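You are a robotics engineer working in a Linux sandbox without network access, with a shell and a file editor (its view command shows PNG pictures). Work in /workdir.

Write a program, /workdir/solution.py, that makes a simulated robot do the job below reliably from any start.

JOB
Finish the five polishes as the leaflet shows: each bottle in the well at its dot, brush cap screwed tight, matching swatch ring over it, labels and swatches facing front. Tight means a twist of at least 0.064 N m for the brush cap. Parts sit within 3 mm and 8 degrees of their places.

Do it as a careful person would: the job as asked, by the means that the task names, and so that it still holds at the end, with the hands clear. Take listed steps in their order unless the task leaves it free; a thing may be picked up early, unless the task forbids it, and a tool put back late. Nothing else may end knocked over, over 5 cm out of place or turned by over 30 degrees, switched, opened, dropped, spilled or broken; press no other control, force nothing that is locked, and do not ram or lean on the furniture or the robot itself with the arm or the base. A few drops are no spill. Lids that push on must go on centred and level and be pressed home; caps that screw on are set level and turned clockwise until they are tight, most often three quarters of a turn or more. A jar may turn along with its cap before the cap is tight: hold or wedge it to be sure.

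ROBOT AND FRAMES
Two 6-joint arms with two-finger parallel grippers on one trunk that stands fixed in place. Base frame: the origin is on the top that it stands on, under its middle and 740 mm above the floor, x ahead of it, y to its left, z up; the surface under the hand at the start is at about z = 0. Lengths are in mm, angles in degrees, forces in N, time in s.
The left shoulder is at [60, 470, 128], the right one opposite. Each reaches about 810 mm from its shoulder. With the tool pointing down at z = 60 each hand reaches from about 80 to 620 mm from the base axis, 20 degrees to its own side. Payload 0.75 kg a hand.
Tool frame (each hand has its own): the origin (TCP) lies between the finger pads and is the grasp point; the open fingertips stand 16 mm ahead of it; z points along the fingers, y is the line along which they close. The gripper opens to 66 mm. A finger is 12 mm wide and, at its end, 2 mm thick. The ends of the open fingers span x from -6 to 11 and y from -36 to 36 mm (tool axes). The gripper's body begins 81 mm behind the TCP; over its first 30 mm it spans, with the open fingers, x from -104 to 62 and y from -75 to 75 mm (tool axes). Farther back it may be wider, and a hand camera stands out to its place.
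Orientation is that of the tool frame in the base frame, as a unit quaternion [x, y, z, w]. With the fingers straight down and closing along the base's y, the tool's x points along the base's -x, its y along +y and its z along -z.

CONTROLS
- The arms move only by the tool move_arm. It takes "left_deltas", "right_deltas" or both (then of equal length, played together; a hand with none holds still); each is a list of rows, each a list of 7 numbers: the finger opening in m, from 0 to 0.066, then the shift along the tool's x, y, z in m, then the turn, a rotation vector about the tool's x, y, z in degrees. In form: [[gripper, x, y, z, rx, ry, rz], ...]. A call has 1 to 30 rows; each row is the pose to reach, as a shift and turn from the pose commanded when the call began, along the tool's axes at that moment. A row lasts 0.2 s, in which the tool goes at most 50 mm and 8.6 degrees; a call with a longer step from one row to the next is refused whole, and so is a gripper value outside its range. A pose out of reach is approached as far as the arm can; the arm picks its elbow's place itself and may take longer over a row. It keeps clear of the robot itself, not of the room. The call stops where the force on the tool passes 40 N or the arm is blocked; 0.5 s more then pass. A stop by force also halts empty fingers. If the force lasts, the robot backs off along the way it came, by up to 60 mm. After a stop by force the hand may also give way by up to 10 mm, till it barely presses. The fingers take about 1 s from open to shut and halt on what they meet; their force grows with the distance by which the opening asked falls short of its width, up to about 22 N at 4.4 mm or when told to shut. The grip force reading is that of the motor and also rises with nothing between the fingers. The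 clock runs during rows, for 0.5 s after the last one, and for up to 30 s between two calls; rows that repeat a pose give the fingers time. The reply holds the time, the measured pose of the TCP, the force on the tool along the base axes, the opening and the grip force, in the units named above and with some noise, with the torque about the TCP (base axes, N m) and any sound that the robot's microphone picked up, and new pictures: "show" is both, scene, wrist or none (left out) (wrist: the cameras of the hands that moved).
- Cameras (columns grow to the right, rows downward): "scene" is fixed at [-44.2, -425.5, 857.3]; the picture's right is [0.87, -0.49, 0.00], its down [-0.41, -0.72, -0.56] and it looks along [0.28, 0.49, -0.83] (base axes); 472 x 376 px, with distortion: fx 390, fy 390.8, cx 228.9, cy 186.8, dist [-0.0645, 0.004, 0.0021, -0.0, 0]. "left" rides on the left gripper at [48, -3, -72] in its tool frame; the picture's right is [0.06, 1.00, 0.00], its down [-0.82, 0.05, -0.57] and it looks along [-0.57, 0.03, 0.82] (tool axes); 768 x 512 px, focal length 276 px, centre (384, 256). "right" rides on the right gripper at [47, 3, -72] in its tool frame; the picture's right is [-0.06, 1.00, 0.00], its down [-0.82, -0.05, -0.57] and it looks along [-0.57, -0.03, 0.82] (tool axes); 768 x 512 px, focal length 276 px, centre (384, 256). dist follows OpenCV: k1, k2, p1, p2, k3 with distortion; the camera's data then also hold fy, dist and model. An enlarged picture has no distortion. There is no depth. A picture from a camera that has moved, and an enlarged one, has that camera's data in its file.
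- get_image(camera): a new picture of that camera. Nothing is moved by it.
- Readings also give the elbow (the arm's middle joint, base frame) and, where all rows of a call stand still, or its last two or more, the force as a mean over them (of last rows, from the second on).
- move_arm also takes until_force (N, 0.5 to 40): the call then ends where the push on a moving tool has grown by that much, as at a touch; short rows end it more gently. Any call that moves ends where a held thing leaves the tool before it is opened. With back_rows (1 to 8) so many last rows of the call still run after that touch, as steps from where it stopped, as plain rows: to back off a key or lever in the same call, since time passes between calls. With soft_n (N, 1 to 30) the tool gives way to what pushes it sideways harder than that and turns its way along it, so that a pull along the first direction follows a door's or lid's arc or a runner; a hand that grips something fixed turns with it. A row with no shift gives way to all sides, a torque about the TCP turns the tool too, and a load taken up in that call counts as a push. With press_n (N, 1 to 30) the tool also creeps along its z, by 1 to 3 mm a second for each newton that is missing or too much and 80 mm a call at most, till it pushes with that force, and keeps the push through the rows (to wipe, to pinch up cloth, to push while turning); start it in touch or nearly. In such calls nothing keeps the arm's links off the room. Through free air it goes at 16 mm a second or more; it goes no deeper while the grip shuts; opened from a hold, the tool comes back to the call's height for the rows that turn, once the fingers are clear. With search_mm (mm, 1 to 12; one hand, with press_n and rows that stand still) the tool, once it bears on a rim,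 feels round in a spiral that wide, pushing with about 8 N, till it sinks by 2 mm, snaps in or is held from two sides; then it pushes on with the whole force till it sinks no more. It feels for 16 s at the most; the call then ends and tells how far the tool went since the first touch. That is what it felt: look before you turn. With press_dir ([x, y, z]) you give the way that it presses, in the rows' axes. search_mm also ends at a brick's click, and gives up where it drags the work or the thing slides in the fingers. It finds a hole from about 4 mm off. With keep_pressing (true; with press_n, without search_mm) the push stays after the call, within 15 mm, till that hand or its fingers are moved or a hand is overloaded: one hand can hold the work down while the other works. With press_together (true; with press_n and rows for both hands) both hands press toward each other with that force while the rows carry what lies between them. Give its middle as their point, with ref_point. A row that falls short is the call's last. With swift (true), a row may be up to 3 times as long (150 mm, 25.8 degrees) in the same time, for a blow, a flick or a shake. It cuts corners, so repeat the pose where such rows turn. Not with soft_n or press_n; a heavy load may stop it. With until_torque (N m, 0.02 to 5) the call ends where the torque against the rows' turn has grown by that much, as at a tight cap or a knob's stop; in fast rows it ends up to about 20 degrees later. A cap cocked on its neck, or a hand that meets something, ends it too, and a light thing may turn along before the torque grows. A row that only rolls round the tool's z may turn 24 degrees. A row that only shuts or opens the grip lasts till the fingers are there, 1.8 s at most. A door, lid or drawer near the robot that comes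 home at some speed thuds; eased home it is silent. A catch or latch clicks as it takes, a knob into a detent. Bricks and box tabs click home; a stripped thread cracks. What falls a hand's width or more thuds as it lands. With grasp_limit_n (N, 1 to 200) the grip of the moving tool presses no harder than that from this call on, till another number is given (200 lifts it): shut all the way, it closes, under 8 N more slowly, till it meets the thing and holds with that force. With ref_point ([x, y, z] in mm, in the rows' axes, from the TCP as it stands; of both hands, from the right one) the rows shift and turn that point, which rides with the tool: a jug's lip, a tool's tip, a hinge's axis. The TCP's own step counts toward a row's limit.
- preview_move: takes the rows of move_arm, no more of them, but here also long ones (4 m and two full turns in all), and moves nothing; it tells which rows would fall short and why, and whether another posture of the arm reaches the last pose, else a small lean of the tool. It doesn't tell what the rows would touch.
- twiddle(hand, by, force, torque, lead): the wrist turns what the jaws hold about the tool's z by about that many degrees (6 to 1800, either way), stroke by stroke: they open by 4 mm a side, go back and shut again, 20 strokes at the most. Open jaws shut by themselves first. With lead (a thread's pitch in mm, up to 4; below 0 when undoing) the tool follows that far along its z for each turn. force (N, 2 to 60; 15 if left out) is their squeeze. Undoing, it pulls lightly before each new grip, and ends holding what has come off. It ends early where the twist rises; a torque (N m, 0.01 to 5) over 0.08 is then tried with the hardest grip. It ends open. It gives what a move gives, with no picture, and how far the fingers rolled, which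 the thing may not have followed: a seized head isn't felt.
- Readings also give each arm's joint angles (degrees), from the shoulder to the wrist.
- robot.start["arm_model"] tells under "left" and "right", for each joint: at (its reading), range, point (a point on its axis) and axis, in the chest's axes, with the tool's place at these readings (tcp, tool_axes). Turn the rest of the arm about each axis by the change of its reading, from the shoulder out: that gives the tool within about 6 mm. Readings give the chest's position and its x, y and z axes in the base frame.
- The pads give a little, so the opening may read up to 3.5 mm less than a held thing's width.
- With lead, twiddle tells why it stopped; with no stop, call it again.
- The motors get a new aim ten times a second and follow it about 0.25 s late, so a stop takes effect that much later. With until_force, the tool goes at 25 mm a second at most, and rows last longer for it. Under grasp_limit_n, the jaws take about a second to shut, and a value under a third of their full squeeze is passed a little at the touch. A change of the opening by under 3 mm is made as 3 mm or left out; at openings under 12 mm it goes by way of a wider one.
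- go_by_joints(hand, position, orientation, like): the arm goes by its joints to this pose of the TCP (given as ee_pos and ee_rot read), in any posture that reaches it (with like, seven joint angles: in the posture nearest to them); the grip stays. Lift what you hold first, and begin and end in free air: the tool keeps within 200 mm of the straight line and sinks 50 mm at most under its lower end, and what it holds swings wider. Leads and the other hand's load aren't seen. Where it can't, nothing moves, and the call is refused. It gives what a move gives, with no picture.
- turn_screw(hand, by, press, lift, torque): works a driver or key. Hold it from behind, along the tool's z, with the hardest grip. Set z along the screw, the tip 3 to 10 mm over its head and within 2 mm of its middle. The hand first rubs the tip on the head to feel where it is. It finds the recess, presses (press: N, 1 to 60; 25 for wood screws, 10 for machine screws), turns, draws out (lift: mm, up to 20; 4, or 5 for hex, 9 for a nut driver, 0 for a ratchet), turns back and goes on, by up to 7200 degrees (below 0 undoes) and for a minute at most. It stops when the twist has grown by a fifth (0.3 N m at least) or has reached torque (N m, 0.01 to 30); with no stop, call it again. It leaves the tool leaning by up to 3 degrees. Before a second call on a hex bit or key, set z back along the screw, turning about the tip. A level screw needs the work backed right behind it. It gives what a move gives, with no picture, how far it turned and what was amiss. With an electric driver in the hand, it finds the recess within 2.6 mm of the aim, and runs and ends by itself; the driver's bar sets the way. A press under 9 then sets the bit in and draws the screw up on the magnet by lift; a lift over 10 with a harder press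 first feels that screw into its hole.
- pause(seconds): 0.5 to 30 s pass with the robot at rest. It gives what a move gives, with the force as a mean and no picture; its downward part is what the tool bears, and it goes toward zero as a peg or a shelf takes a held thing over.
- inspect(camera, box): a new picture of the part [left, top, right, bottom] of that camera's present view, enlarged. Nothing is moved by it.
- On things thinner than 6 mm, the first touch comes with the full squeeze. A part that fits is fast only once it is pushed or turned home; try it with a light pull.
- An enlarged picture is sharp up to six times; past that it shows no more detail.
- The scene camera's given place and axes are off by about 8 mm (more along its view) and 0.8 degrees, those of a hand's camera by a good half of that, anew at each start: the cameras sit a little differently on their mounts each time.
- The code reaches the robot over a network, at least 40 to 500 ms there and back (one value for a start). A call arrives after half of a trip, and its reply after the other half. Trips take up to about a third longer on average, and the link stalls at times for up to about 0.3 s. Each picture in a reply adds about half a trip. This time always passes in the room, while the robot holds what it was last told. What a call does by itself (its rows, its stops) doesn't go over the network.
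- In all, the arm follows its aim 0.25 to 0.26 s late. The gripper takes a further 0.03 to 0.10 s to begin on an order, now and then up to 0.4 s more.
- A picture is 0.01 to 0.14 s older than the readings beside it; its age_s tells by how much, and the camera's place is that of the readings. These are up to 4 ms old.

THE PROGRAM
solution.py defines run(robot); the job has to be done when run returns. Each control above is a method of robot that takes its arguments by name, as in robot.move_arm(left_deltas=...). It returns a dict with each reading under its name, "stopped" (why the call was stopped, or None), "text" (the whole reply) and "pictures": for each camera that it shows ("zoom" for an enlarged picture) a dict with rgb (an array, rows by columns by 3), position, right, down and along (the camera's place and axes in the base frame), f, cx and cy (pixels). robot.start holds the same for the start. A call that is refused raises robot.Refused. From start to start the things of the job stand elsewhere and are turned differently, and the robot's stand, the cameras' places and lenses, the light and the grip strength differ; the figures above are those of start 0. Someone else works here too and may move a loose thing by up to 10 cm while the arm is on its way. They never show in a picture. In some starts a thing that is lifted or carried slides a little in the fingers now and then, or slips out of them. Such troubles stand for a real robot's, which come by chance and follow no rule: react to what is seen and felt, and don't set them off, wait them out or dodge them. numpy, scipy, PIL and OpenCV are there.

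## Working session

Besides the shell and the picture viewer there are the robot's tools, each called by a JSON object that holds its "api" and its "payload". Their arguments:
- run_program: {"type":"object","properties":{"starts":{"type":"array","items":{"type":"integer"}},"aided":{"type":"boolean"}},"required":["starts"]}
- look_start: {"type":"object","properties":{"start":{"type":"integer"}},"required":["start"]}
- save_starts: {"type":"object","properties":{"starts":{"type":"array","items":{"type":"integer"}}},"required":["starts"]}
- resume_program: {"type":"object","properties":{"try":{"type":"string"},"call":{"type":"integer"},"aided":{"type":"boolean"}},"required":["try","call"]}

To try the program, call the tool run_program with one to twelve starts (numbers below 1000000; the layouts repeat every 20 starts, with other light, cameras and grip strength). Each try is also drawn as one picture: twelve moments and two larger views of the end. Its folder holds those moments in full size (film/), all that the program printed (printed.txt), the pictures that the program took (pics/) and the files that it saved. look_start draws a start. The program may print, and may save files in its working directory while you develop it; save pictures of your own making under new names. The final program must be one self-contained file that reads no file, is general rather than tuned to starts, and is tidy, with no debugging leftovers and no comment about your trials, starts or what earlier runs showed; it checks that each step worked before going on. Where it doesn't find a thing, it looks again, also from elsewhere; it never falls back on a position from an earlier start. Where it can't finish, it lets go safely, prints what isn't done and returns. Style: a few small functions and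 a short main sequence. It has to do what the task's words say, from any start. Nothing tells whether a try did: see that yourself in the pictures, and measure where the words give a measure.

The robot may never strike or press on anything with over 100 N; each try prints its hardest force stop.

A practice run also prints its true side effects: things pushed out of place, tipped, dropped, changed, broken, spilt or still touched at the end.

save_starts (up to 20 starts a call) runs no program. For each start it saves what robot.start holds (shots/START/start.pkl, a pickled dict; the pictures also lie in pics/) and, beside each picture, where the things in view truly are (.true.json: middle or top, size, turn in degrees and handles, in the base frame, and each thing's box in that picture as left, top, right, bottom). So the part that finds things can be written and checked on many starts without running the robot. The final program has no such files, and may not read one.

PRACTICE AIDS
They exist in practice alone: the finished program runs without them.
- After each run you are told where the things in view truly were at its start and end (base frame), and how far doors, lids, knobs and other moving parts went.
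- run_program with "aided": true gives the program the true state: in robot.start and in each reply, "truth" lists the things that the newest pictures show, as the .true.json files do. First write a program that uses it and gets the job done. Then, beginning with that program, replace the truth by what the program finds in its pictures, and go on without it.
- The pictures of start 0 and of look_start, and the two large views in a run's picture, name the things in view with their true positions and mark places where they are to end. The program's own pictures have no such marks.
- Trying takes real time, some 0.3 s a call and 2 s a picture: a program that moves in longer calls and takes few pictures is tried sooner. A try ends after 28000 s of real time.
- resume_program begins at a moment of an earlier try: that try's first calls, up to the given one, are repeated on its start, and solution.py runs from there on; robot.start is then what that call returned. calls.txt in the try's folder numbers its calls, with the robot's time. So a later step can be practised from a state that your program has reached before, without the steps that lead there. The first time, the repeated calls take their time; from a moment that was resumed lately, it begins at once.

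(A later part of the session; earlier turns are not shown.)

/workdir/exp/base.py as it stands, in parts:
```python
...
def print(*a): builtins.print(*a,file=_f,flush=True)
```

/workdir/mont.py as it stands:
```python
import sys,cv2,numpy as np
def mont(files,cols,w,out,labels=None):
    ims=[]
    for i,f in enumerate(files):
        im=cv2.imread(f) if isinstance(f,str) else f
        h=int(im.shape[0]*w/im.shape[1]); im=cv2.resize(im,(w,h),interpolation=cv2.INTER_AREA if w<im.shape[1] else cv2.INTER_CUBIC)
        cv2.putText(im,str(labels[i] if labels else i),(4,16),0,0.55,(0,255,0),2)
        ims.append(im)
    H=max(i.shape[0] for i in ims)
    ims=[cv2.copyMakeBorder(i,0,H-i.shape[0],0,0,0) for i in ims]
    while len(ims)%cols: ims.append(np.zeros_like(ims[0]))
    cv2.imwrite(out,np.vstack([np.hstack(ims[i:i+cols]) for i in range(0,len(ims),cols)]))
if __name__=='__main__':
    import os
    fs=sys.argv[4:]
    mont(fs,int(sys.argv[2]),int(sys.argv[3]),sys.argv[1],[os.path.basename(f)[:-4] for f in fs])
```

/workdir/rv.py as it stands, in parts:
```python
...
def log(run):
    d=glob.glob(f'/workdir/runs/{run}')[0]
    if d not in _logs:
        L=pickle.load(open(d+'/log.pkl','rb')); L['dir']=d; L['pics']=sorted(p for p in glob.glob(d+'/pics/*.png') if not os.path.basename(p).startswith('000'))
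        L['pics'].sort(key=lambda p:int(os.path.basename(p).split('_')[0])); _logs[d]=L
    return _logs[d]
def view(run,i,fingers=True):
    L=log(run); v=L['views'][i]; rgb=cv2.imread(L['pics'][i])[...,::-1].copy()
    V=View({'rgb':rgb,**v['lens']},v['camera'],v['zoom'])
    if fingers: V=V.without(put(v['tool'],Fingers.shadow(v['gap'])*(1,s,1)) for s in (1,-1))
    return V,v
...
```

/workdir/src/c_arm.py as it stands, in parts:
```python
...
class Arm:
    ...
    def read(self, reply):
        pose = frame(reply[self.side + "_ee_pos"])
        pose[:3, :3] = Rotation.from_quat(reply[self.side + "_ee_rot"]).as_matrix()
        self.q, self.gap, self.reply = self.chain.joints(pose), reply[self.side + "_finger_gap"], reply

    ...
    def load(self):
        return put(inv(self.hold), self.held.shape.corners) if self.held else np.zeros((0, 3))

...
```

```bash
cd /workdir && cat rv.py ed.py && cat exp/x23.py && for s in 260 265 269 271 276 279; do echo == $s; grep -E 'FELL|UNSEEN|TROUBLE|STOPPED|Trace' runs/023_start$s/log.txt | cut -c1-170; done
```

```text
"""Replay of logged views with the present sources."""
import pickle, glob, sys, time, os, re
for f in ('a_shapes','b_vision','c_arm','d_bench','e_job'): exec(open(f'/workdir/src/{f}.py').read())
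np.set_printoptions(precision=2,suppress=True,linewidth=170)
from mont import mont
class _D:
    def __getattr__(s,n): return lambda *a,**k:None
DBG=_D()
_logs={}
def log(run):
    d=glob.glob(f'/workdir/runs/{run}')[0]
    if d not in _logs:
        L=pickle.load(open(d+'/log.pkl','rb')); L['dir']=d; L['pics']=sorted(p for p in glob.glob(d+'/pics/*.png') if not os.path.basename(p).startswith('000'))
        L['pics'].sort(key=lambda p:int(os.path.basename(p).split('_')[0])); _logs[d]=L
    return _logs[d]
def view(run,i,fingers=True):
    L=log(run); v=L['views'][i]; rgb=cv2.imread(L['pics'][i])[...,::-1].copy()
    V=View({'rgb':rgb,**v['lens']},v['camera'],v['zoom'])
    if fingers: V=V.without(put(v['tool'],Fingers.shadow(v['gap'])*(1,s,1)) for s in (1,-1))
    return V,v
def draw(V,items,crop=None):
    im=(V.rgb*(.7+.3*V.clear[...,None]))[...,::-1].astype('u1').copy(); k=1
    if crop is not None:
        c=V.pixels(crop[0]); k=512/(2*crop[1]*V.scale(crop[0])); im=cv2.warpAffine(im,np.array([[k,0,256-k*c[0]],[0,k,256-k*c[1]]]),(512,512),flags=cv2.INTER_CUBIC)
    for n,(shape,pose) in enumerate(items):
        uv=V.trace(pose,shape.edges(V.eye(pose)))[0]
        if crop is not None: uv=(uv-c)*k+256
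        for u in uv[(abs(uv)<2000).all(1)]: cv2.circle(im,tuple(int(a*8) for a in u),9,[(0,255,0),(255,160,0),(255,0,255)][n%3],-1,cv2.LINE_AA,3)
    return im
def lines(run): return open(log(run)['dir']+'/log.txt').read().split('\n')
RUNS19=[f'019_start{s}' for s in (121,123,124,125,130,132,136,139)]
def sub(p,a,b):
    p='/workdir/'+p if '/' in p or p.endswith('.py') else '/workdir/src/'+{'a':'a_shapes','b':'b_vision','c':'c_arm','d':'d_bench','e':'e_job','z':'z_dbg'}[p]+'.py'
    s=open(p).read(); assert s.count(a)==1,(p,a,s.count(a)); open(p,'w').write(s.replace(a,b))

def _run(robot):
    bench = Bench(robot); DBG.bench = bench
    seed = int(abs(np.sum(robot.start['left_ee_pos'])) * 10); rng = np.random.default_rng(seed); rec = []
    bench.calibrate(bench.right); bench.calibrate(bench.left)
    bench.search(bench.bottles); bench.search(bench.caps + bench.rings); bench.note_holder()
    jobs = [(p.ring, level(bench.well(p, 36))) for p in bench.polishes] + [(c, level(bench.well(p, 47))) for c, p in zip(bench.caps[:4], bench.polishes)]
    jobs += [(p.bottle, level(bench.well(p))) for p in bench.polishes[:4]]
    for part, goal in jobs:
        try:
            if part.pose is None or part.lies: continue
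            part.front_known = True
            goals = [(goal @ spin(turn), 0) for turn in (Cap.turns if part.shape is Cap else (0, 90, 180, 270))]
            cost, arm, hold = bench.plan(part, goals)
            if arm is None: continue
            grab(bench, arm, part, hold); arm.shift(arm.within_reach(over(arm.pose, 35)), 6)
            end = easiest_end(arm, part.shape, arm.pose, arm.hold, goals, bench.obstacles())[1]
            end = end if end is not None else raised(arm.carried, 20)
            other = bench.right if arm is bench.left else bench.left
            if other.pose[1, 3] * other.sign < 290: bench.park(other)
            poses = arm.journey(arm.pose, raised(end @ arm.hold, 40), arm.load)[:int(rng.integers(6, 11))]
            k = len(poses) - 3; plain = arm.play_rows
            def rows(steps, **o):
                r = [[0 if i < k else .04, *(float(x) / 1000 for x in s[:3]), *map(float, s[3:])] for i, s in enumerate(steps)]
                arm.read(robot.move_arm(**{arm.side + '_deltas': r}))
            arm.play_rows = rows
            try: arm.follow(poses)
            finally: del arm.play_rows; arm.opening = 66; arm.held = None; part.lose(arm.pose[:3, 3])
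            x, y = part.near
            for dx in (-50, 30):
                v = bench.look_at(arm, (x + dx, y - 40 * np.sign(y) * (dx > 0), 0), 200)
                if v is None: continue
                r = robot.get_image(camera=arm.side); v = None
                T = r.get('truth', []); T = T.get(arm.side, T) if isinstance(T, dict) else T
                DBG.views.append(dict(side=arm.side, camera=arm.pose @ arm.mount, tool=arm.pose, gap=arm.gap, call=DBG.calls, zoom=1, dup=True)); DBG.last = None
                odd = [t for t in T if part.shape.name in t['name'] and not any(norm(np.array(t['centre'][:2]) - o.middle[:2]) < 14 for o in bench.parts if o.pose is not None and o.shape is part.shape)
                       and not any(norm(np.subtract(t['centre'], e['truth']['centre'])) < 3 and e['part'] != bench.parts.index(part) for e in rec)]
                for t in odd[:1]:
                    i = len(DBG.views) - 2; arm.look(np.array(t['centre'], float), 4)
                    rec.append(dict(part=bench.parts.index(part), colour=part.colour, wide=i, close=i + 2, truth=t, hand=(x, y)))
                    DBG.note('FELL', part, t['centre'], 'tilt', t.get('tilt'), 'yaw', t['yaw'], 'from hand', np.array(t['centre'][:2]) - (x, y))
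                if not odd: DBG.note('UNSEEN', part, len(T))
        except Trouble as t:
            DBG.note('TROUBLE', t); recover(bench)
        pickle.dump(rec, open('rec.pkl', 'wb'))
== 260
  69 c43 v17 FELL red ring [322.0, -84.0, 13.0] tilt 90 yaw -75.00 from hand [-56.99 -21.64]
  72 c47 v20 FELL red ring [322.0, -84.0, 13.0] tilt 90 yaw -75.00 from hand [-56.99 -21.64]
  81 c50 v21 TROUBLE the yellow ring is no longer where it was
 105 c66 v25 FELL teal ring [281.0, -160.0, 19.0] tilt 0 yaw -151.00 from hand [-33.56 -99.29]
 108 c70 v28 FELL teal ring [281.0, -160.0, 19.0] tilt 0 yaw -151.00 from hand [-33.56 -99.29]
 124 c82 v32 FELL gold cap [314.0, -148.0, 41.0] tilt 0 yaw -89.00 from hand [-61.13 -87.21]
 127 c86 v35 FELL gold cap [314.0, -148.0, 41.0] tilt 0 yaw -89.00 from hand [-61.13 -87.21]
 145 c98 v39 FELL gold cap [425.0, -143.0, 9.0] tilt 91 yaw 179.00 from hand [79.05  1.84]
 147 c102 v42 FELL gold cap [425.0, -143.0, 9.0] tilt 91 yaw 179.00 from hand [79.05  1.84]
 168 c115 v46 FELL gold cap [326.0, -240.0, 47.0] tilt 91 yaw -115.00 from hand [  -6.41 -117.3 ]
 171 c119 v49 FELL gold cap [326.0, -240.0, 47.0] tilt 91 yaw -115.00 from hand [  -6.41 -117.3 ]
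 197 c135 v53 FELL red bottle [262.0, 257.0, 30.0] tilt 0 yaw -108.00 from hand [-50.21  92.27]
 200 c139 v56 FELL red bottle [262.0, 257.0, 30.0] tilt 0 yaw -108.00 from hand [-50.21  92.27]
 222 c151 v60 FELL yellow bottle [357.0, 229.0, 28.0] tilt 18 yaw -123.00 from hand [-4.01 92.05]
 225 c155 v63 FELL yellow bottle [357.0, 229.0, 28.0] tilt 18 yaw -123.00 from hand [-4.01 92.05]
 246 c170 v67 FELL teal bottle [358.0, 328.0, 21.0] tilt 90 yaw -104.00 from hand [29.42 80.3 ]
 249 c174 v70 FELL teal bottle [358.0, 328.0, 21.0] tilt 90 yaw -104.00 from hand [29.42 80.3 ]
 269 c187 v74 FELL purple bottle [337.0, 153.0, 36.0] tilt 90 yaw -104.00 from hand [-6.87 51.31]
 272 c191 v77 FELL purple bottle [337.0, 153.0, 36.0] tilt 90 yaw -104.00 from hand [-6.87 51.31]
== 265
  75 c51 v20 FELL yellow ring [300.0, -214.0, 11.0] tilt 146 yaw -18.00 from hand [ 21.92 -56.06]
  77 c55 v23 FELL yellow ring [300.0, -214.0, 11.0] tilt 146 yaw -18.00 from hand [ 21.92 -56.06]
 103 c69 v27 FELL teal ring [274.0, -284.0, 23.0] tilt 24 yaw -88.00 from hand [  1.59 -93.8 ]
 105 c73 v30 FELL teal ring [274.0, -284.0, 23.0] tilt 24 yaw -88.00 from hand [  1.59 -93.8 ]
 131 c87 v34 FELL purple ring [278.0, -146.0, 19.0] tilt 0 yaw -88.00 from hand [-12.94 -75.27]
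 134 c91 v37 FELL purple ring [278.0, -146.0, 19.0] tilt 0 yaw -88.00 from hand [-12.94 -75.27]
 158 c104 v41 FELL pink ring [281.0, -144.0, 19.0] tilt 0 yaw -89.00 from hand [-9.67 11.41]
 160 c108 v44 FELL pink ring [281.0, -144.0, 19.0] tilt 0 yaw -89.00 from hand [-9.67 11.41]
 179 c120 v48 FELL gold cap [297.0, -106.0, 30.0] tilt 91 yaw -117.00 from hand [-14.68 -63.39]
 181 c124 v51 FELL gold cap [297.0, -106.0, 30.0] tilt 91 yaw -117.00 from hand [-14.68 -63.39]
 198 c136 v55 FELL gold cap [277.0, -300.0, 25.0] tilt 112 yaw -129.00 from hand [-45.86 -53.68]
 201 c140 v58 FELL gold cap [277.0, -300.0, 25.0] tilt 112 yaw -129.00 from hand [-45.86 -53.68]
 215 c152 v62 FELL gold cap [333.0, -233.0, 61.0] tilt 127 yaw 35.00 from hand [ 12.92 -71.52]
 218 c156 v65 FELL gold cap [333.0, -233.0, 61.0] tilt 127 yaw 35.00 from hand [ 12.92 -71.52]
 233 c168 v69 FELL gold cap [349.0, -103.0, 30.0] tilt 91 yaw 11.00 from hand [ 36.72 -55.71]
 236 c172 v72 FELL gold cap [349.0, -103.0, 30.0] tilt 91 yaw 11.00 from hand [ 36.72 -55.71]
 261 c188 v76 FELL red bottle [290.0, 189.0, 45.0] tilt 0 yaw -83.00 from hand [-2.27 37.93]
 263 c192 v79 FELL red bottle [290.0, 189.0, 45.0] tilt 0 yaw -83.00 from hand [-2.27 37.93]
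 282 c206 v83 FELL yellow bottle [317.0, 278.0, 21.0] tilt 90 yaw 78.00 from hand [-10.47  17.31]
 284 c210 v86 FELL yellow bottle [317.0, 278.0, 21.0] tilt 90 yaw 78.00 from hand [-10.47  17.31]
 304 c223 v90 FELL teal bottle [281.0, 408.0, 21.0] tilt 90 yaw 87.00 from hand [ -6.89 103.39]
 306 c227 v93 FELL teal bottle [281.0, 408.0, 21.0] tilt 90 yaw 87.00 from hand [ -6.89 103.39]
 323 c239 v97 FELL purple bottle [345.0, 325.0, 30.0] tilt 0 yaw 109.00 from hand [ 8.27 93.32]
 326 c243 v100 FELL purple bottle [345.0, 325.0, 30.0] tilt 0 yaw 109.00 from hand [ 8.27 93.32]
== 269
  71 c49 v19 FELL teal ring [277.0, -159.0, 19.0] tilt 0 yaw -89.00 from hand [-49.91 -56.35]
  73 c53 v22 FELL teal ring [277.0, -159.0, 19.0] tilt 0 yaw -89.00 from hand [-49.91 -56.35]
  81 c56 v23 TROUBLE the purple ring is no longer where it was
  85 c60 v24 TROUBLE the pink ring is no longer where it was
 109 c76 v28 FELL gold cap [346.0, -158.0, 41.0] tilt 0 yaw -89.00 from hand [ -12.93 -102.04]
 111 c80 v31 FELL gold cap [346.0, -158.0, 41.0] tilt 0 yaw -89.00 from hand [ -12.93 -102.04]
 132 c96 v35 FELL gold cap [384.0, -95.0, 9.0] tilt 91 yaw 87.00 from hand [22.99 72.84]
 134 c100 v38 FELL gold cap [384.0, -95.0, 9.0] tilt 91 yaw 87.00 from hand [22.99 72.84]
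 152 c112 v42 FELL gold cap [346.0, -155.0, 41.0] tilt 1 yaw -89.00 from hand [-12.01 -49.96]
 154 c116 v45 FELL gold cap [346.0, -155.0, 41.0] tilt 1 yaw -89.00 from hand [-12.01 -49.96]
 173 c129 v49 FELL gold cap [378.0, -197.0, 32.0] tilt 131 yaw -22.00 from hand [ 26.43 -66.93]
 175 c133 v52 FELL gold cap [378.0, -197.0, 32.0] tilt 131 yaw -22.00 from hand [ 26.43 -66.93]
 197 c146 v56 FELL red bottle [264.0, 439.0, 30.0] tilt 0 yaw -90.00 from hand [-103.13  264.46]
 199 c150 v59 FELL red bottle [264.0, 439.0, 30.0] tilt 0 yaw -90.00 from hand [-103.13  264.46]
 217 c166 v63 FELL yellow bottle [255.0, 371.0, 30.0] tilt 0 yaw -104.00 from hand [-103.61  172.21]
 219 c170 v66 FELL yellow bottle [255.0, 371.0, 30.0] tilt 0 yaw -104.00 from hand [-103.61  172.21]
 238 c184 v70 FELL teal bottle [276.0, 406.0, 30.0] tilt 0 yaw -84.00 from hand [-25.67  91.64]
 240 c188 v73 FELL teal bottle [276.0, 406.0, 30.0] tilt 0 yaw -84.00 from hand [-25.67  91.64]
 257 c200 v77 FELL purple bottle [336.0, 204.0, 45.0] tilt 0 yaw -9.00 from hand [-7.46 30.16]
 259 c204 v80 FELL purple bottle [336.0, 204.0, 45.0] tilt 0 yaw -9.00 from hand [-7.46 30.16]
== 271
  76 c46 v19 FELL yellow ring [277.0, -198.0, 23.0] tilt 17 yaw -87.00 from hand [ 10.5  -77.16]
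  79 c50 v22 FELL yellow ring [277.0, -198.0, 23.0] tilt 17 yaw -87.00 from hand [ 10.5  -77.16]
  96 c62 v26 FELL teal ring [263.0, -204.0, 25.0] tilt 33 yaw -89.00 from hand [ -2.2  -77.45]
  99 c66 v29 FELL teal ring [263.0, -204.0, 25.0] tilt 33 yaw -89.00 from hand [ -2.2  -77.45]
 114 c78 v33 FELL purple ring [257.0, -112.0, 16.0] tilt 18 yaw -86.00 from hand [-13.   -73.62]
 117 c82 v36 FELL purple ring [257.0, -112.0, 16.0] tilt 18 yaw -86.00 from hand [-13.   -73.62]
 134 c94 v40 FELL pink ring [262.0, -143.0, 19.0] tilt 0 yaw -93.00 from hand [ -6.44 -72.53]
 138 c98 v43 FELL pink ring [262.0, -143.0, 19.0] tilt 0 yaw -93.00 from hand [ -6.44 -72.53]
 156 c110 v47 FELL gold cap [316.0, -160.0, 41.0] tilt 0 yaw -90.00 from hand [ 12.62 -53.76]
 159 c114 v50 FELL gold cap [316.0, -160.0, 41.0] tilt 0 yaw -90.00 from hand [ 12.62 -53.76]
 178 c126 v54 FELL gold cap [243.0, -220.0, 16.0] tilt 93 yaw -143.00 from hand [-63.19 -37.66]
 180 c130 v57 FELL gold cap [243.0, -220.0, 16.0] tilt 93 yaw -143.00 from hand [-63.19 -37.66]
 206 c144 v61 FELL gold cap [265.0, -175.0, 19.0] tilt 79 yaw 6.00 from hand [-33.45 -60.27]
 209 c148 v64 FELL gold cap [265.0, -175.0, 19.0] tilt 79 yaw 6.00 from hand [-33.45 -60.27]
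 239 c165 v68 FELL gold cap [231.0, -104.0, 28.0] tilt 137 yaw 39.00 from hand [-49.33 -35.97]
 242 c169 v71 FELL gold cap [231.0, -104.0, 28.0] tilt 137 yaw 39.00 from hand [-49.33 -35.97]
 268 c184 v75 FELL red bottle [204.0, 282.0, 15.0] tilt 90 yaw 119.00 from hand [-83.05 126.81]
 271 c188 v78 FELL red bottle [204.0, 282.0, 15.0] tilt 90 yaw 119.00 from hand [-83.05 126.81]
 289 c201 v82 FELL yellow bottle [332.0, 282.0, 30.0] tilt 0 yaw 125.00 from hand [13.28 43.16]
 291 c205 v85 FELL yellow bottle [332.0, 282.0, 30.0] tilt 0 yaw 125.00 from hand [13.28 43.16]
 309 c217 v89 FELL teal bottle [298.0, 352.0, 30.0] tilt 0 yaw -152.00 from hand [13.64 72.91]
 312 c221 v92 FELL teal bottle [298.0, 352.0, 30.0] tilt 0 yaw -152.00 from hand [13.64 72.91]
 330 c233 v96 FELL purple bottle [346.0, 273.0, 27.0] tilt 14 yaw 114.00 from hand [39.14 98.13]
 333 c237 v99 FELL purple bottle [346.0, 273.0, 27.0] tilt 14 yaw 114.00 from hand [39.14 98.13]
== 276
  89 c58 v25 FELL red ring [307.0, -223.0, 17.0] tilt 61 yaw -137.00 from hand [-12.98 -50.23]
  91 c62 v28 FELL red ring [307.0, -223.0, 17.0] tilt 61 yaw -137.00 from hand [-12.98 -50.23]
 109 c74 v32 FELL yellow ring [313.0, -378.0, 19.0] tilt 0 yaw -179.00 from hand [  6.19 -88.42]
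 111 c78 v35 FELL yellow ring [313.0, -378.0, 19.0] tilt 0 yaw -179.00 from hand [  6.19 -88.42]
 120 c84 v36 STOPPED right stopped in row 1 (right hand): the force on the tool passed its limit at 42 N (the readings are from after the stop); the commanded pose is now
 120 c84 v36 TROUBLE stopped in row 1 (right hand): the force on the tool passed its limit at 42 N (the readings are from after the stop); the commanded pose is now the m
 140 c101 v40 FELL purple ring [264.0, -222.0, 13.0] tilt 90 yaw -64.00 from hand [ -46.52 -105.53]
 142 c105 v43 FELL purple ring [264.0, -222.0, 13.0] tilt 90 yaw -64.00 from hand [ -46.52 -105.53]
 163 c122 v47 FELL pink ring [321.0, -330.0, 19.0] tilt 0 yaw -81.00 from hand [ 12.63 -99.04]
 165 c126 v50 FELL pink ring [321.0, -330.0, 19.0] tilt 0 yaw -81.00 from hand [ 12.63 -99.04]
 180 c138 v54 FELL gold cap [353.0, -202.0, 30.0] tilt 91 yaw 180.00 from hand [ 34.74 -30.79]
 182 c142 v57 FELL gold cap [353.0, -202.0, 30.0] tilt 91 yaw 180.00 from hand [ 34.74 -30.79]
 200 c155 v61 FELL gold cap [335.0, -217.0, 21.0] tilt 104 yaw -160.00 from hand [ -3.36 -20.29]
 202 c159 v64 FELL gold cap [335.0, -217.0, 21.0] tilt 104 yaw -160.00 from hand [ -3.36 -20.29]
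 222 c172 v68 FELL gold cap [356.0, -197.0, 30.0] tilt 91 yaw -173.00 from hand [ 23.67 -53.25]
 224 c176 v71 FELL gold cap [356.0, -197.0, 30.0] tilt 91 yaw -173.00 from hand [ 23.67 -53.25]
 243 c189 v75 FELL gold cap [331.0, -218.0, 21.0] tilt 103 yaw -153.00 from hand [-21.53  61.88]
 246 c193 v78 FELL gold cap [331.0, -218.0, 21.0] tilt 103 yaw -153.00 from hand [-21.53  61.88]
 271 c212 v82 FELL teal bottle [252.0, 106.0, 15.0] tilt 90 yaw 59.00 from hand [-65.1  17.4]
 273 c216 v85 FELL teal bottle [252.0, 106.0, 15.0] tilt 90 yaw 59.00 from hand [-65.1  17.4]
 292 c229 v89 FELL purple bottle [396.0, 90.0, 15.0] tilt 90 yaw 27.00 from hand [51.91 11.02]
 294 c233 v92 FELL purple bottle [396.0, 90.0, 15.0] tilt 90 yaw 27.00 from hand [51.91 11.02]
== 279
  62 c43 v17 FELL teal ring [306.0, -174.0, 19.0] tilt 0 yaw -80.00 from hand [ -9.85 -79.65]
  64 c47 v20 FELL teal ring [306.0, -174.0, 19.0] tilt 0 yaw -80.00 from hand [ -9.85 -79.65]
  79 c60 v24 FELL purple ring [302.0, -119.0, 19.0] tilt 0 yaw -97.00 from hand [-26.83 -77.28]
  81 c64 v27 FELL purple ring [302.0, -119.0, 19.0] tilt 0 yaw -97.00 from hand [-26.83 -77.28]
  89 c67 v28 TROUBLE the pink ring is no longer where it was
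 114 c84 v32 FELL gold cap [301.0, -92.0, 9.0] tilt 91 yaw 75.00 from hand [-56.48  -1.43]
 116 c88 v35 FELL gold cap [301.0, -92.0, 9.0] tilt 91 yaw 75.00 from hand [-56.48  -1.43]
 139 c106 v39 FELL gold cap [284.0, -93.0, 28.0] tilt 121 yaw -108.00 from hand [-71.89 -38.23]
 141 c110 v42 FELL gold cap [284.0, -93.0, 28.0] tilt 121 yaw -108.00 from hand [-71.89 -38.23]
 160 c123 v46 FELL gold cap [259.0, -224.0, 24.0] tilt 90 yaw -14.00 from hand [ -93.89 -148.63]
 162 c127 v49 FELL gold cap [259.0, -224.0, 24.0] tilt 90 yaw -14.00 from hand [ -93.89 -148.63]
 179 c140 v53 FELL gold cap [314.0, -55.0, 27.0] tilt 83 yaw -167.00 from hand [-28.63 -64.14]
 181 c144 v56 FELL gold cap [314.0, -55.0, 27.0] tilt 83 yaw -167.00 from hand [-28.63 -64.14]
 203 c158 v60 FELL red bottle [251.0, 306.0, 30.0] tilt 0 yaw -108.00 from hand [-67.15  66.78]
 205 c162 v63 FELL red bottle [251.0, 306.0, 30.0] tilt 0 yaw -108.00 from hand [-67.15  66.78]
 222 c176 v67 FELL yellow bottle [374.0, 262.0, 15.0] tilt 90 yaw 169.00 from hand [14.89  4.25]
 224 c180 v70 FELL yellow bottle [374.0, 262.0, 15.0] tilt 90 yaw 169.00 from hand [14.89  4.25]
 244 c197 v74 FELL teal bottle [337.0, 384.0, 21.0] tilt 90 yaw -37.00 from hand [21.62 69.35]
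 246 c201 v77 FELL teal bottle [337.0, 384.0, 21.0] tilt 90 yaw -37.00 from hand [21.62 69.35]
 265 c214 v81 FELL purple bottle [310.0, 266.0, 30.0] tilt 0 yaw -100.00 from hand [-12.71  88.37]
 267 c218 v84 FELL purple bottle [310.0, 266.0, 30.0] tilt 0 yaw -100.00 from hand [-12.71  88.37]
```

```bash
cd /workdir && for s in 265 269 271 279; do echo == $s; grep -E '^ *[0-9]+ c[0-9]+ v[0-9]+   (red|yellow|teal|purple|pink) ring' runs/023_start$s/log.txt | cut -c1-120; done; sed -n 1,200p runs/023_start269/log.txt | grep -v spot | head -60 | cut -c1-170
```

```text
== 265
  57 c37 v16   red ring (array([ 262., -216.,    7.]), -92, 0, True)
  57 c37 v16   yellow ring (array([ 260., -354.,    9.]), -88, 0, True)
  57 c37 v16   teal ring (array([ 261., -308.,    9.]), -90, 0, True)
  57 c37 v16   purple ring (array([ 262., -171.,    8.]), -97, 0, True)
  57 c37 v16   pink ring (array([ 261., -262.,    8.]), -91, 0, True)
== 269
  53 c34 v15   red ring (array([ 291., -208.,    6.]), -92, 0, True)
  53 c34 v15   yellow ring (array([ 292., -346.,    6.]), -90, 0, True)
  53 c34 v15   teal ring (array([ 292., -300.,    6.]), -91, 0, True)
  53 c34 v15   purple ring (array([ 292., -162.,    5.]), -94, 0, True)
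  53 c34 v15   pink ring (array([ 291., -254.,    6.]), -98, 0, True)
== 271
  58 c34 v15   red ring (array([ 247., -210.,    8.]), -92, 0, True)
  58 c34 v15   yellow ring (array([ 246., -346.,    8.]), -87, 0, True)
  58 c34 v15   teal ring (array([ 246., -301.,    9.]), -90, 0, True)
  58 c34 v15   purple ring (array([ 247., -165.,    8.]), -96, 0, True)
  58 c34 v15   pink ring (array([ 246., -256.,   10.]), -93, 0, True)
== 279
  47 c30 v13   red ring (array([ 287., -190.,    8.]), -102, 0, True)
  47 c30 v13   yellow ring (array([ 267., -325.,    8.]), -98, 0, True)
  47 c30 v13   teal ring (array([ 274., -280.,    8.]), -98, 0, True)
  47 c30 v13   purple ring (array([ 294., -144.,    8.]), -107, 0, True)
  47 c30 v13   pink ring (array([ 280., -235.,    8.]), -101, 0, True)
  20 c13 v5 misfit [0.5  0.64 0.6  0.68 0.51]
  20 c13 v5 calibrated right 6 [ 0.06  0.33 -0.98 -1.62 -1.5  -0.83] [ 0.95 -6.16 -4.05] [ 0.01  0.   -2.93  0.01 -0.12 -0.  ] [350.62  63.34] -94.43
  41 c26 v11 misfit [2.45 1.01 1.34 0.62 0.29]
  41 c26 v11 calibrated left 6 [ 0.09 -1.26  1.37 -2.2  -1.29 -1.05] [ 0.99 -2.18  0.25] [19.46 -5.41  0.33 -0.08  0.36  0.75] [332.02  64.43] -95.17
  45 c28 v12 see red bottle 0.86 [-0.03  0.06  0.38 -0.08 -0.05 -0.31]
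  45 c28 v12 see yellow bottle 0.90 [-0.07  0.09  0.12  0.04 -0.1   0.53]
  45 c28 v12 see teal bottle 0.82 [ 0.08  0.04 -0.12  0.02 -0.05 -0.18]
  45 c28 v12 see purple bottle 0.80 [-0.11 -0.02  0.3  -0.01 -0.07  0.28]
  45 c28 v12 see pink bottle 0.86 [-0.02  0.04  0.24 -0.01 -0.09 -0.42]
  45 c28 v12   red bottle (array([278., 308.,   8.]), 57, 0, False)
  45 c28 v12   yellow bottle (array([348., 404.,   7.]), 64, 0, False)
  45 c28 v12   teal bottle (array([279., 435.,   5.]), 0, 0, False)
  45 c28 v12   purple bottle (array([335., 325.,   7.]), -88, 0, True)
  45 c28 v12   pink bottle (array([269., 368.,   7.]), 76, 0, False)
  53 c34 v15   gold cap (array([ 358., -208.,   38.]), 0, 0, True)
  53 c34 v15   gold cap (array([ 359., -346.,   37.]), 0, 0, True)
  53 c34 v15   gold cap (array([ 359., -254.,   37.]), -1, 0, True)
  53 c34 v15   gold cap (array([ 359., -300.,   37.]), 0, 0, True)
  53 c34 v15   gold cap (array([ 359., -162.,   37.]), 0, 0, True)
  53 c34 v15   red ring (array([ 291., -208.,    6.]), -92, 0, True)
  53 c34 v15   yellow ring (array([ 292., -346.,    6.]), -90, 0, True)
  53 c34 v15   teal ring (array([ 292., -300.,    6.]), -91, 0, True)
  53 c34 v15   purple ring (array([ 292., -162.,    5.]), -94, 0, True)
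  53 c34 v15   pink ring (array([ 291., -254.,    6.]), -98, 0, True)
  56 c36 v16 see teal ring 0.70 [-1.36  0.95  0.31  0.09 -0.17  1.97]
  60 c39 v16 settle 2 [-0.81 -1.   -0.54]
  63 c42 v16 settle 2 [-0.36 -0.31 -0.08]
  64 c43 v16 gap 25.80 [-0.37  0.41  0.06  0.07 -0.16 -0.31]
  71 c49 v19 FELL teal ring [277.0, -159.0, 19.0] tilt 0 yaw -89.00 from hand [-49.91 -56.35]
  73 c53 v22 FELL teal ring [277.0, -159.0, 19.0] tilt 0 yaw -89.00 from hand [-49.91 -56.35]
  81 c56 v23 see purple ring 0.11 [-1.24  0.2   0.74  0.74 -0.08  3.62]
  81 c56 v23 TROUBLE the purple ring is no longer where it was
  85 c60 v24 see pink ring 0.00 [-1.37  0.52 -0.52  0.58 -0.19  7.35]
  85 c60 v24 TROUBLE the pink ring is no longer where it was
  96 c65 v25 see gold cap 0.94 [ 2.54  2.7   1.98  0.22 -0.53  2.03]
 100 c68 v25 settle 2 [-0.73  0.   -0.03]
 101 c69 v25 settle 0 [-0.91 -0.15 -0.11]
 102 c70 v25 gap 16.40 [ 0.05  1.02  0.79 -0.08 -0.3  -0.04]
 109 c76 v28 FELL gold cap [346.0, -158.0, 41.0] tilt 0 yaw -89.00 from hand [ -12.93 -102.04]
 111 c80 v31 FELL gold cap [346.0, -158.0, 41.0] tilt 0 yaw -89.00 from hand [ -12.93 -102.04]
 115 c82 v32 see gold cap 0.99 [-1.26  3.16  0.22 -0.04  0.04 -3.93]
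 119 c85 v32 settle 2 [-0.88  1.06 -2.47]
 123 c89 v32 settle 3 [-0.02 -0.27  0.52]
 124 c90 v32 gap 16.80 [ 0.21 -1.7   0.3   0.39  0.01 -0.43]
 132 c96 v35 FELL gold cap [384.0, -95.0, 9.0] tilt 91 yaw 87.00 from hand [22.99 72.84]
 134 c100 v38 FELL gold cap [384.0, -95.0, 9.0] tilt 91 yaw 87.00 from hand [22.99 72.84]
 139 c102 v39 see gold cap 0.95 [-0.43  2.05 -0.3  -0.31  0.04  2.51]
 142 c104 v39 settle 1 [-1.42  0.44  1.89]
 143 c105 v39 settle 0 [-0.16  0.83  0.63]
 144 c106 v39 gap 16.70 [ 0.51  0.64  1.49 -0.11 -0.13  0.17]
 152 c112 v42 FELL gold cap [346.0, -155.0, 41.0] tilt 1 yaw -89.00 from hand [-12.01 -49.96]
 154 c116 v45 FELL gold cap [346.0, -155.0, 41.0] tilt 1 yaw -89.00 from hand [-12.01 -49.96]
 158 c118 v46 see gold cap 0.94 [ 0.16  2.13 -0.26 -0.3   0.09  0.26]
 162 c121 v46 settle 2 [0.52 0.93 0.26]
 164 c122 v46 settle 0 [0.84 0.49 1.13]
 165 c123 v46 gap 16.70 [ 1.19  1.08  1.49 -0.43  0.16 -0.09]
 173 c129 v49 FELL gold cap [378.0, -197.0, 32.0] tilt 131 yaw -22.00 from hand [ 26.43 -66.93]
 175 c133 v52 FELL gold cap [378.0, -197.0, 32.0] tilt 131 yaw -22.00 from hand [ 26.43 -66.93]
 183 c136 v53 see red bottle 0.96 [-0.59 -1.99 -2.52 -0.17  0.44 -0.22]
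 186 c138 v53 settle 1 [-0.4   1.05  0.19]
```

```bash
cd /workdir && cat > an23.py <<'E'
exec(open('/workdir/rv.py').read())
R=[]
for s in (260,265,269,271,276,279):
    run=f'023_start{s}'; L=log(run)
    for e in pickle.load(open(L['dir']+'/rec.pkl','rb')):
        e['run']=run; R.append(e)
E
python3 - <<'E'
exec(open('/workdir/an23.py').read())
print(len(R)); print(R[0])
L=log(R[0]['run']); print(len(L['views']),len(L['pics']))
ims=[]
for e in R[::1]:
    if e['part']<5 and len(ims)<48:
        V,v=view(e['run'],e['close'],False); im=V.rgb[:,128:640,::-1].copy()
        cv2.putText(im,'%d z%d t%d'%(R.index(e),e['truth']['centre'][2],e['truth']['tilt']),(5,40),0,1.3,(0,255,0),3); ims.append(im)
print(len(ims))
mont(ims[::2],6,220,'/tmp/m.png')
E
```

```text
124
{'part': 10, 'colour': 'red', 'wide': 15, 'close': 17, 'truth': {'name': 'swatch ring', 'centre': [322.0, -84.0, 13.0], 'size': [27.0, 31.0, 26.0], 'yaw': -75.0, 'tilt': 90, 'foot_top_z': [-7.0, 32.0]}, 'hand': (np.float64(378.98597216226847), np.float64(-62.36330720031106)), 'run': '023_start260'}
78 78
44
```

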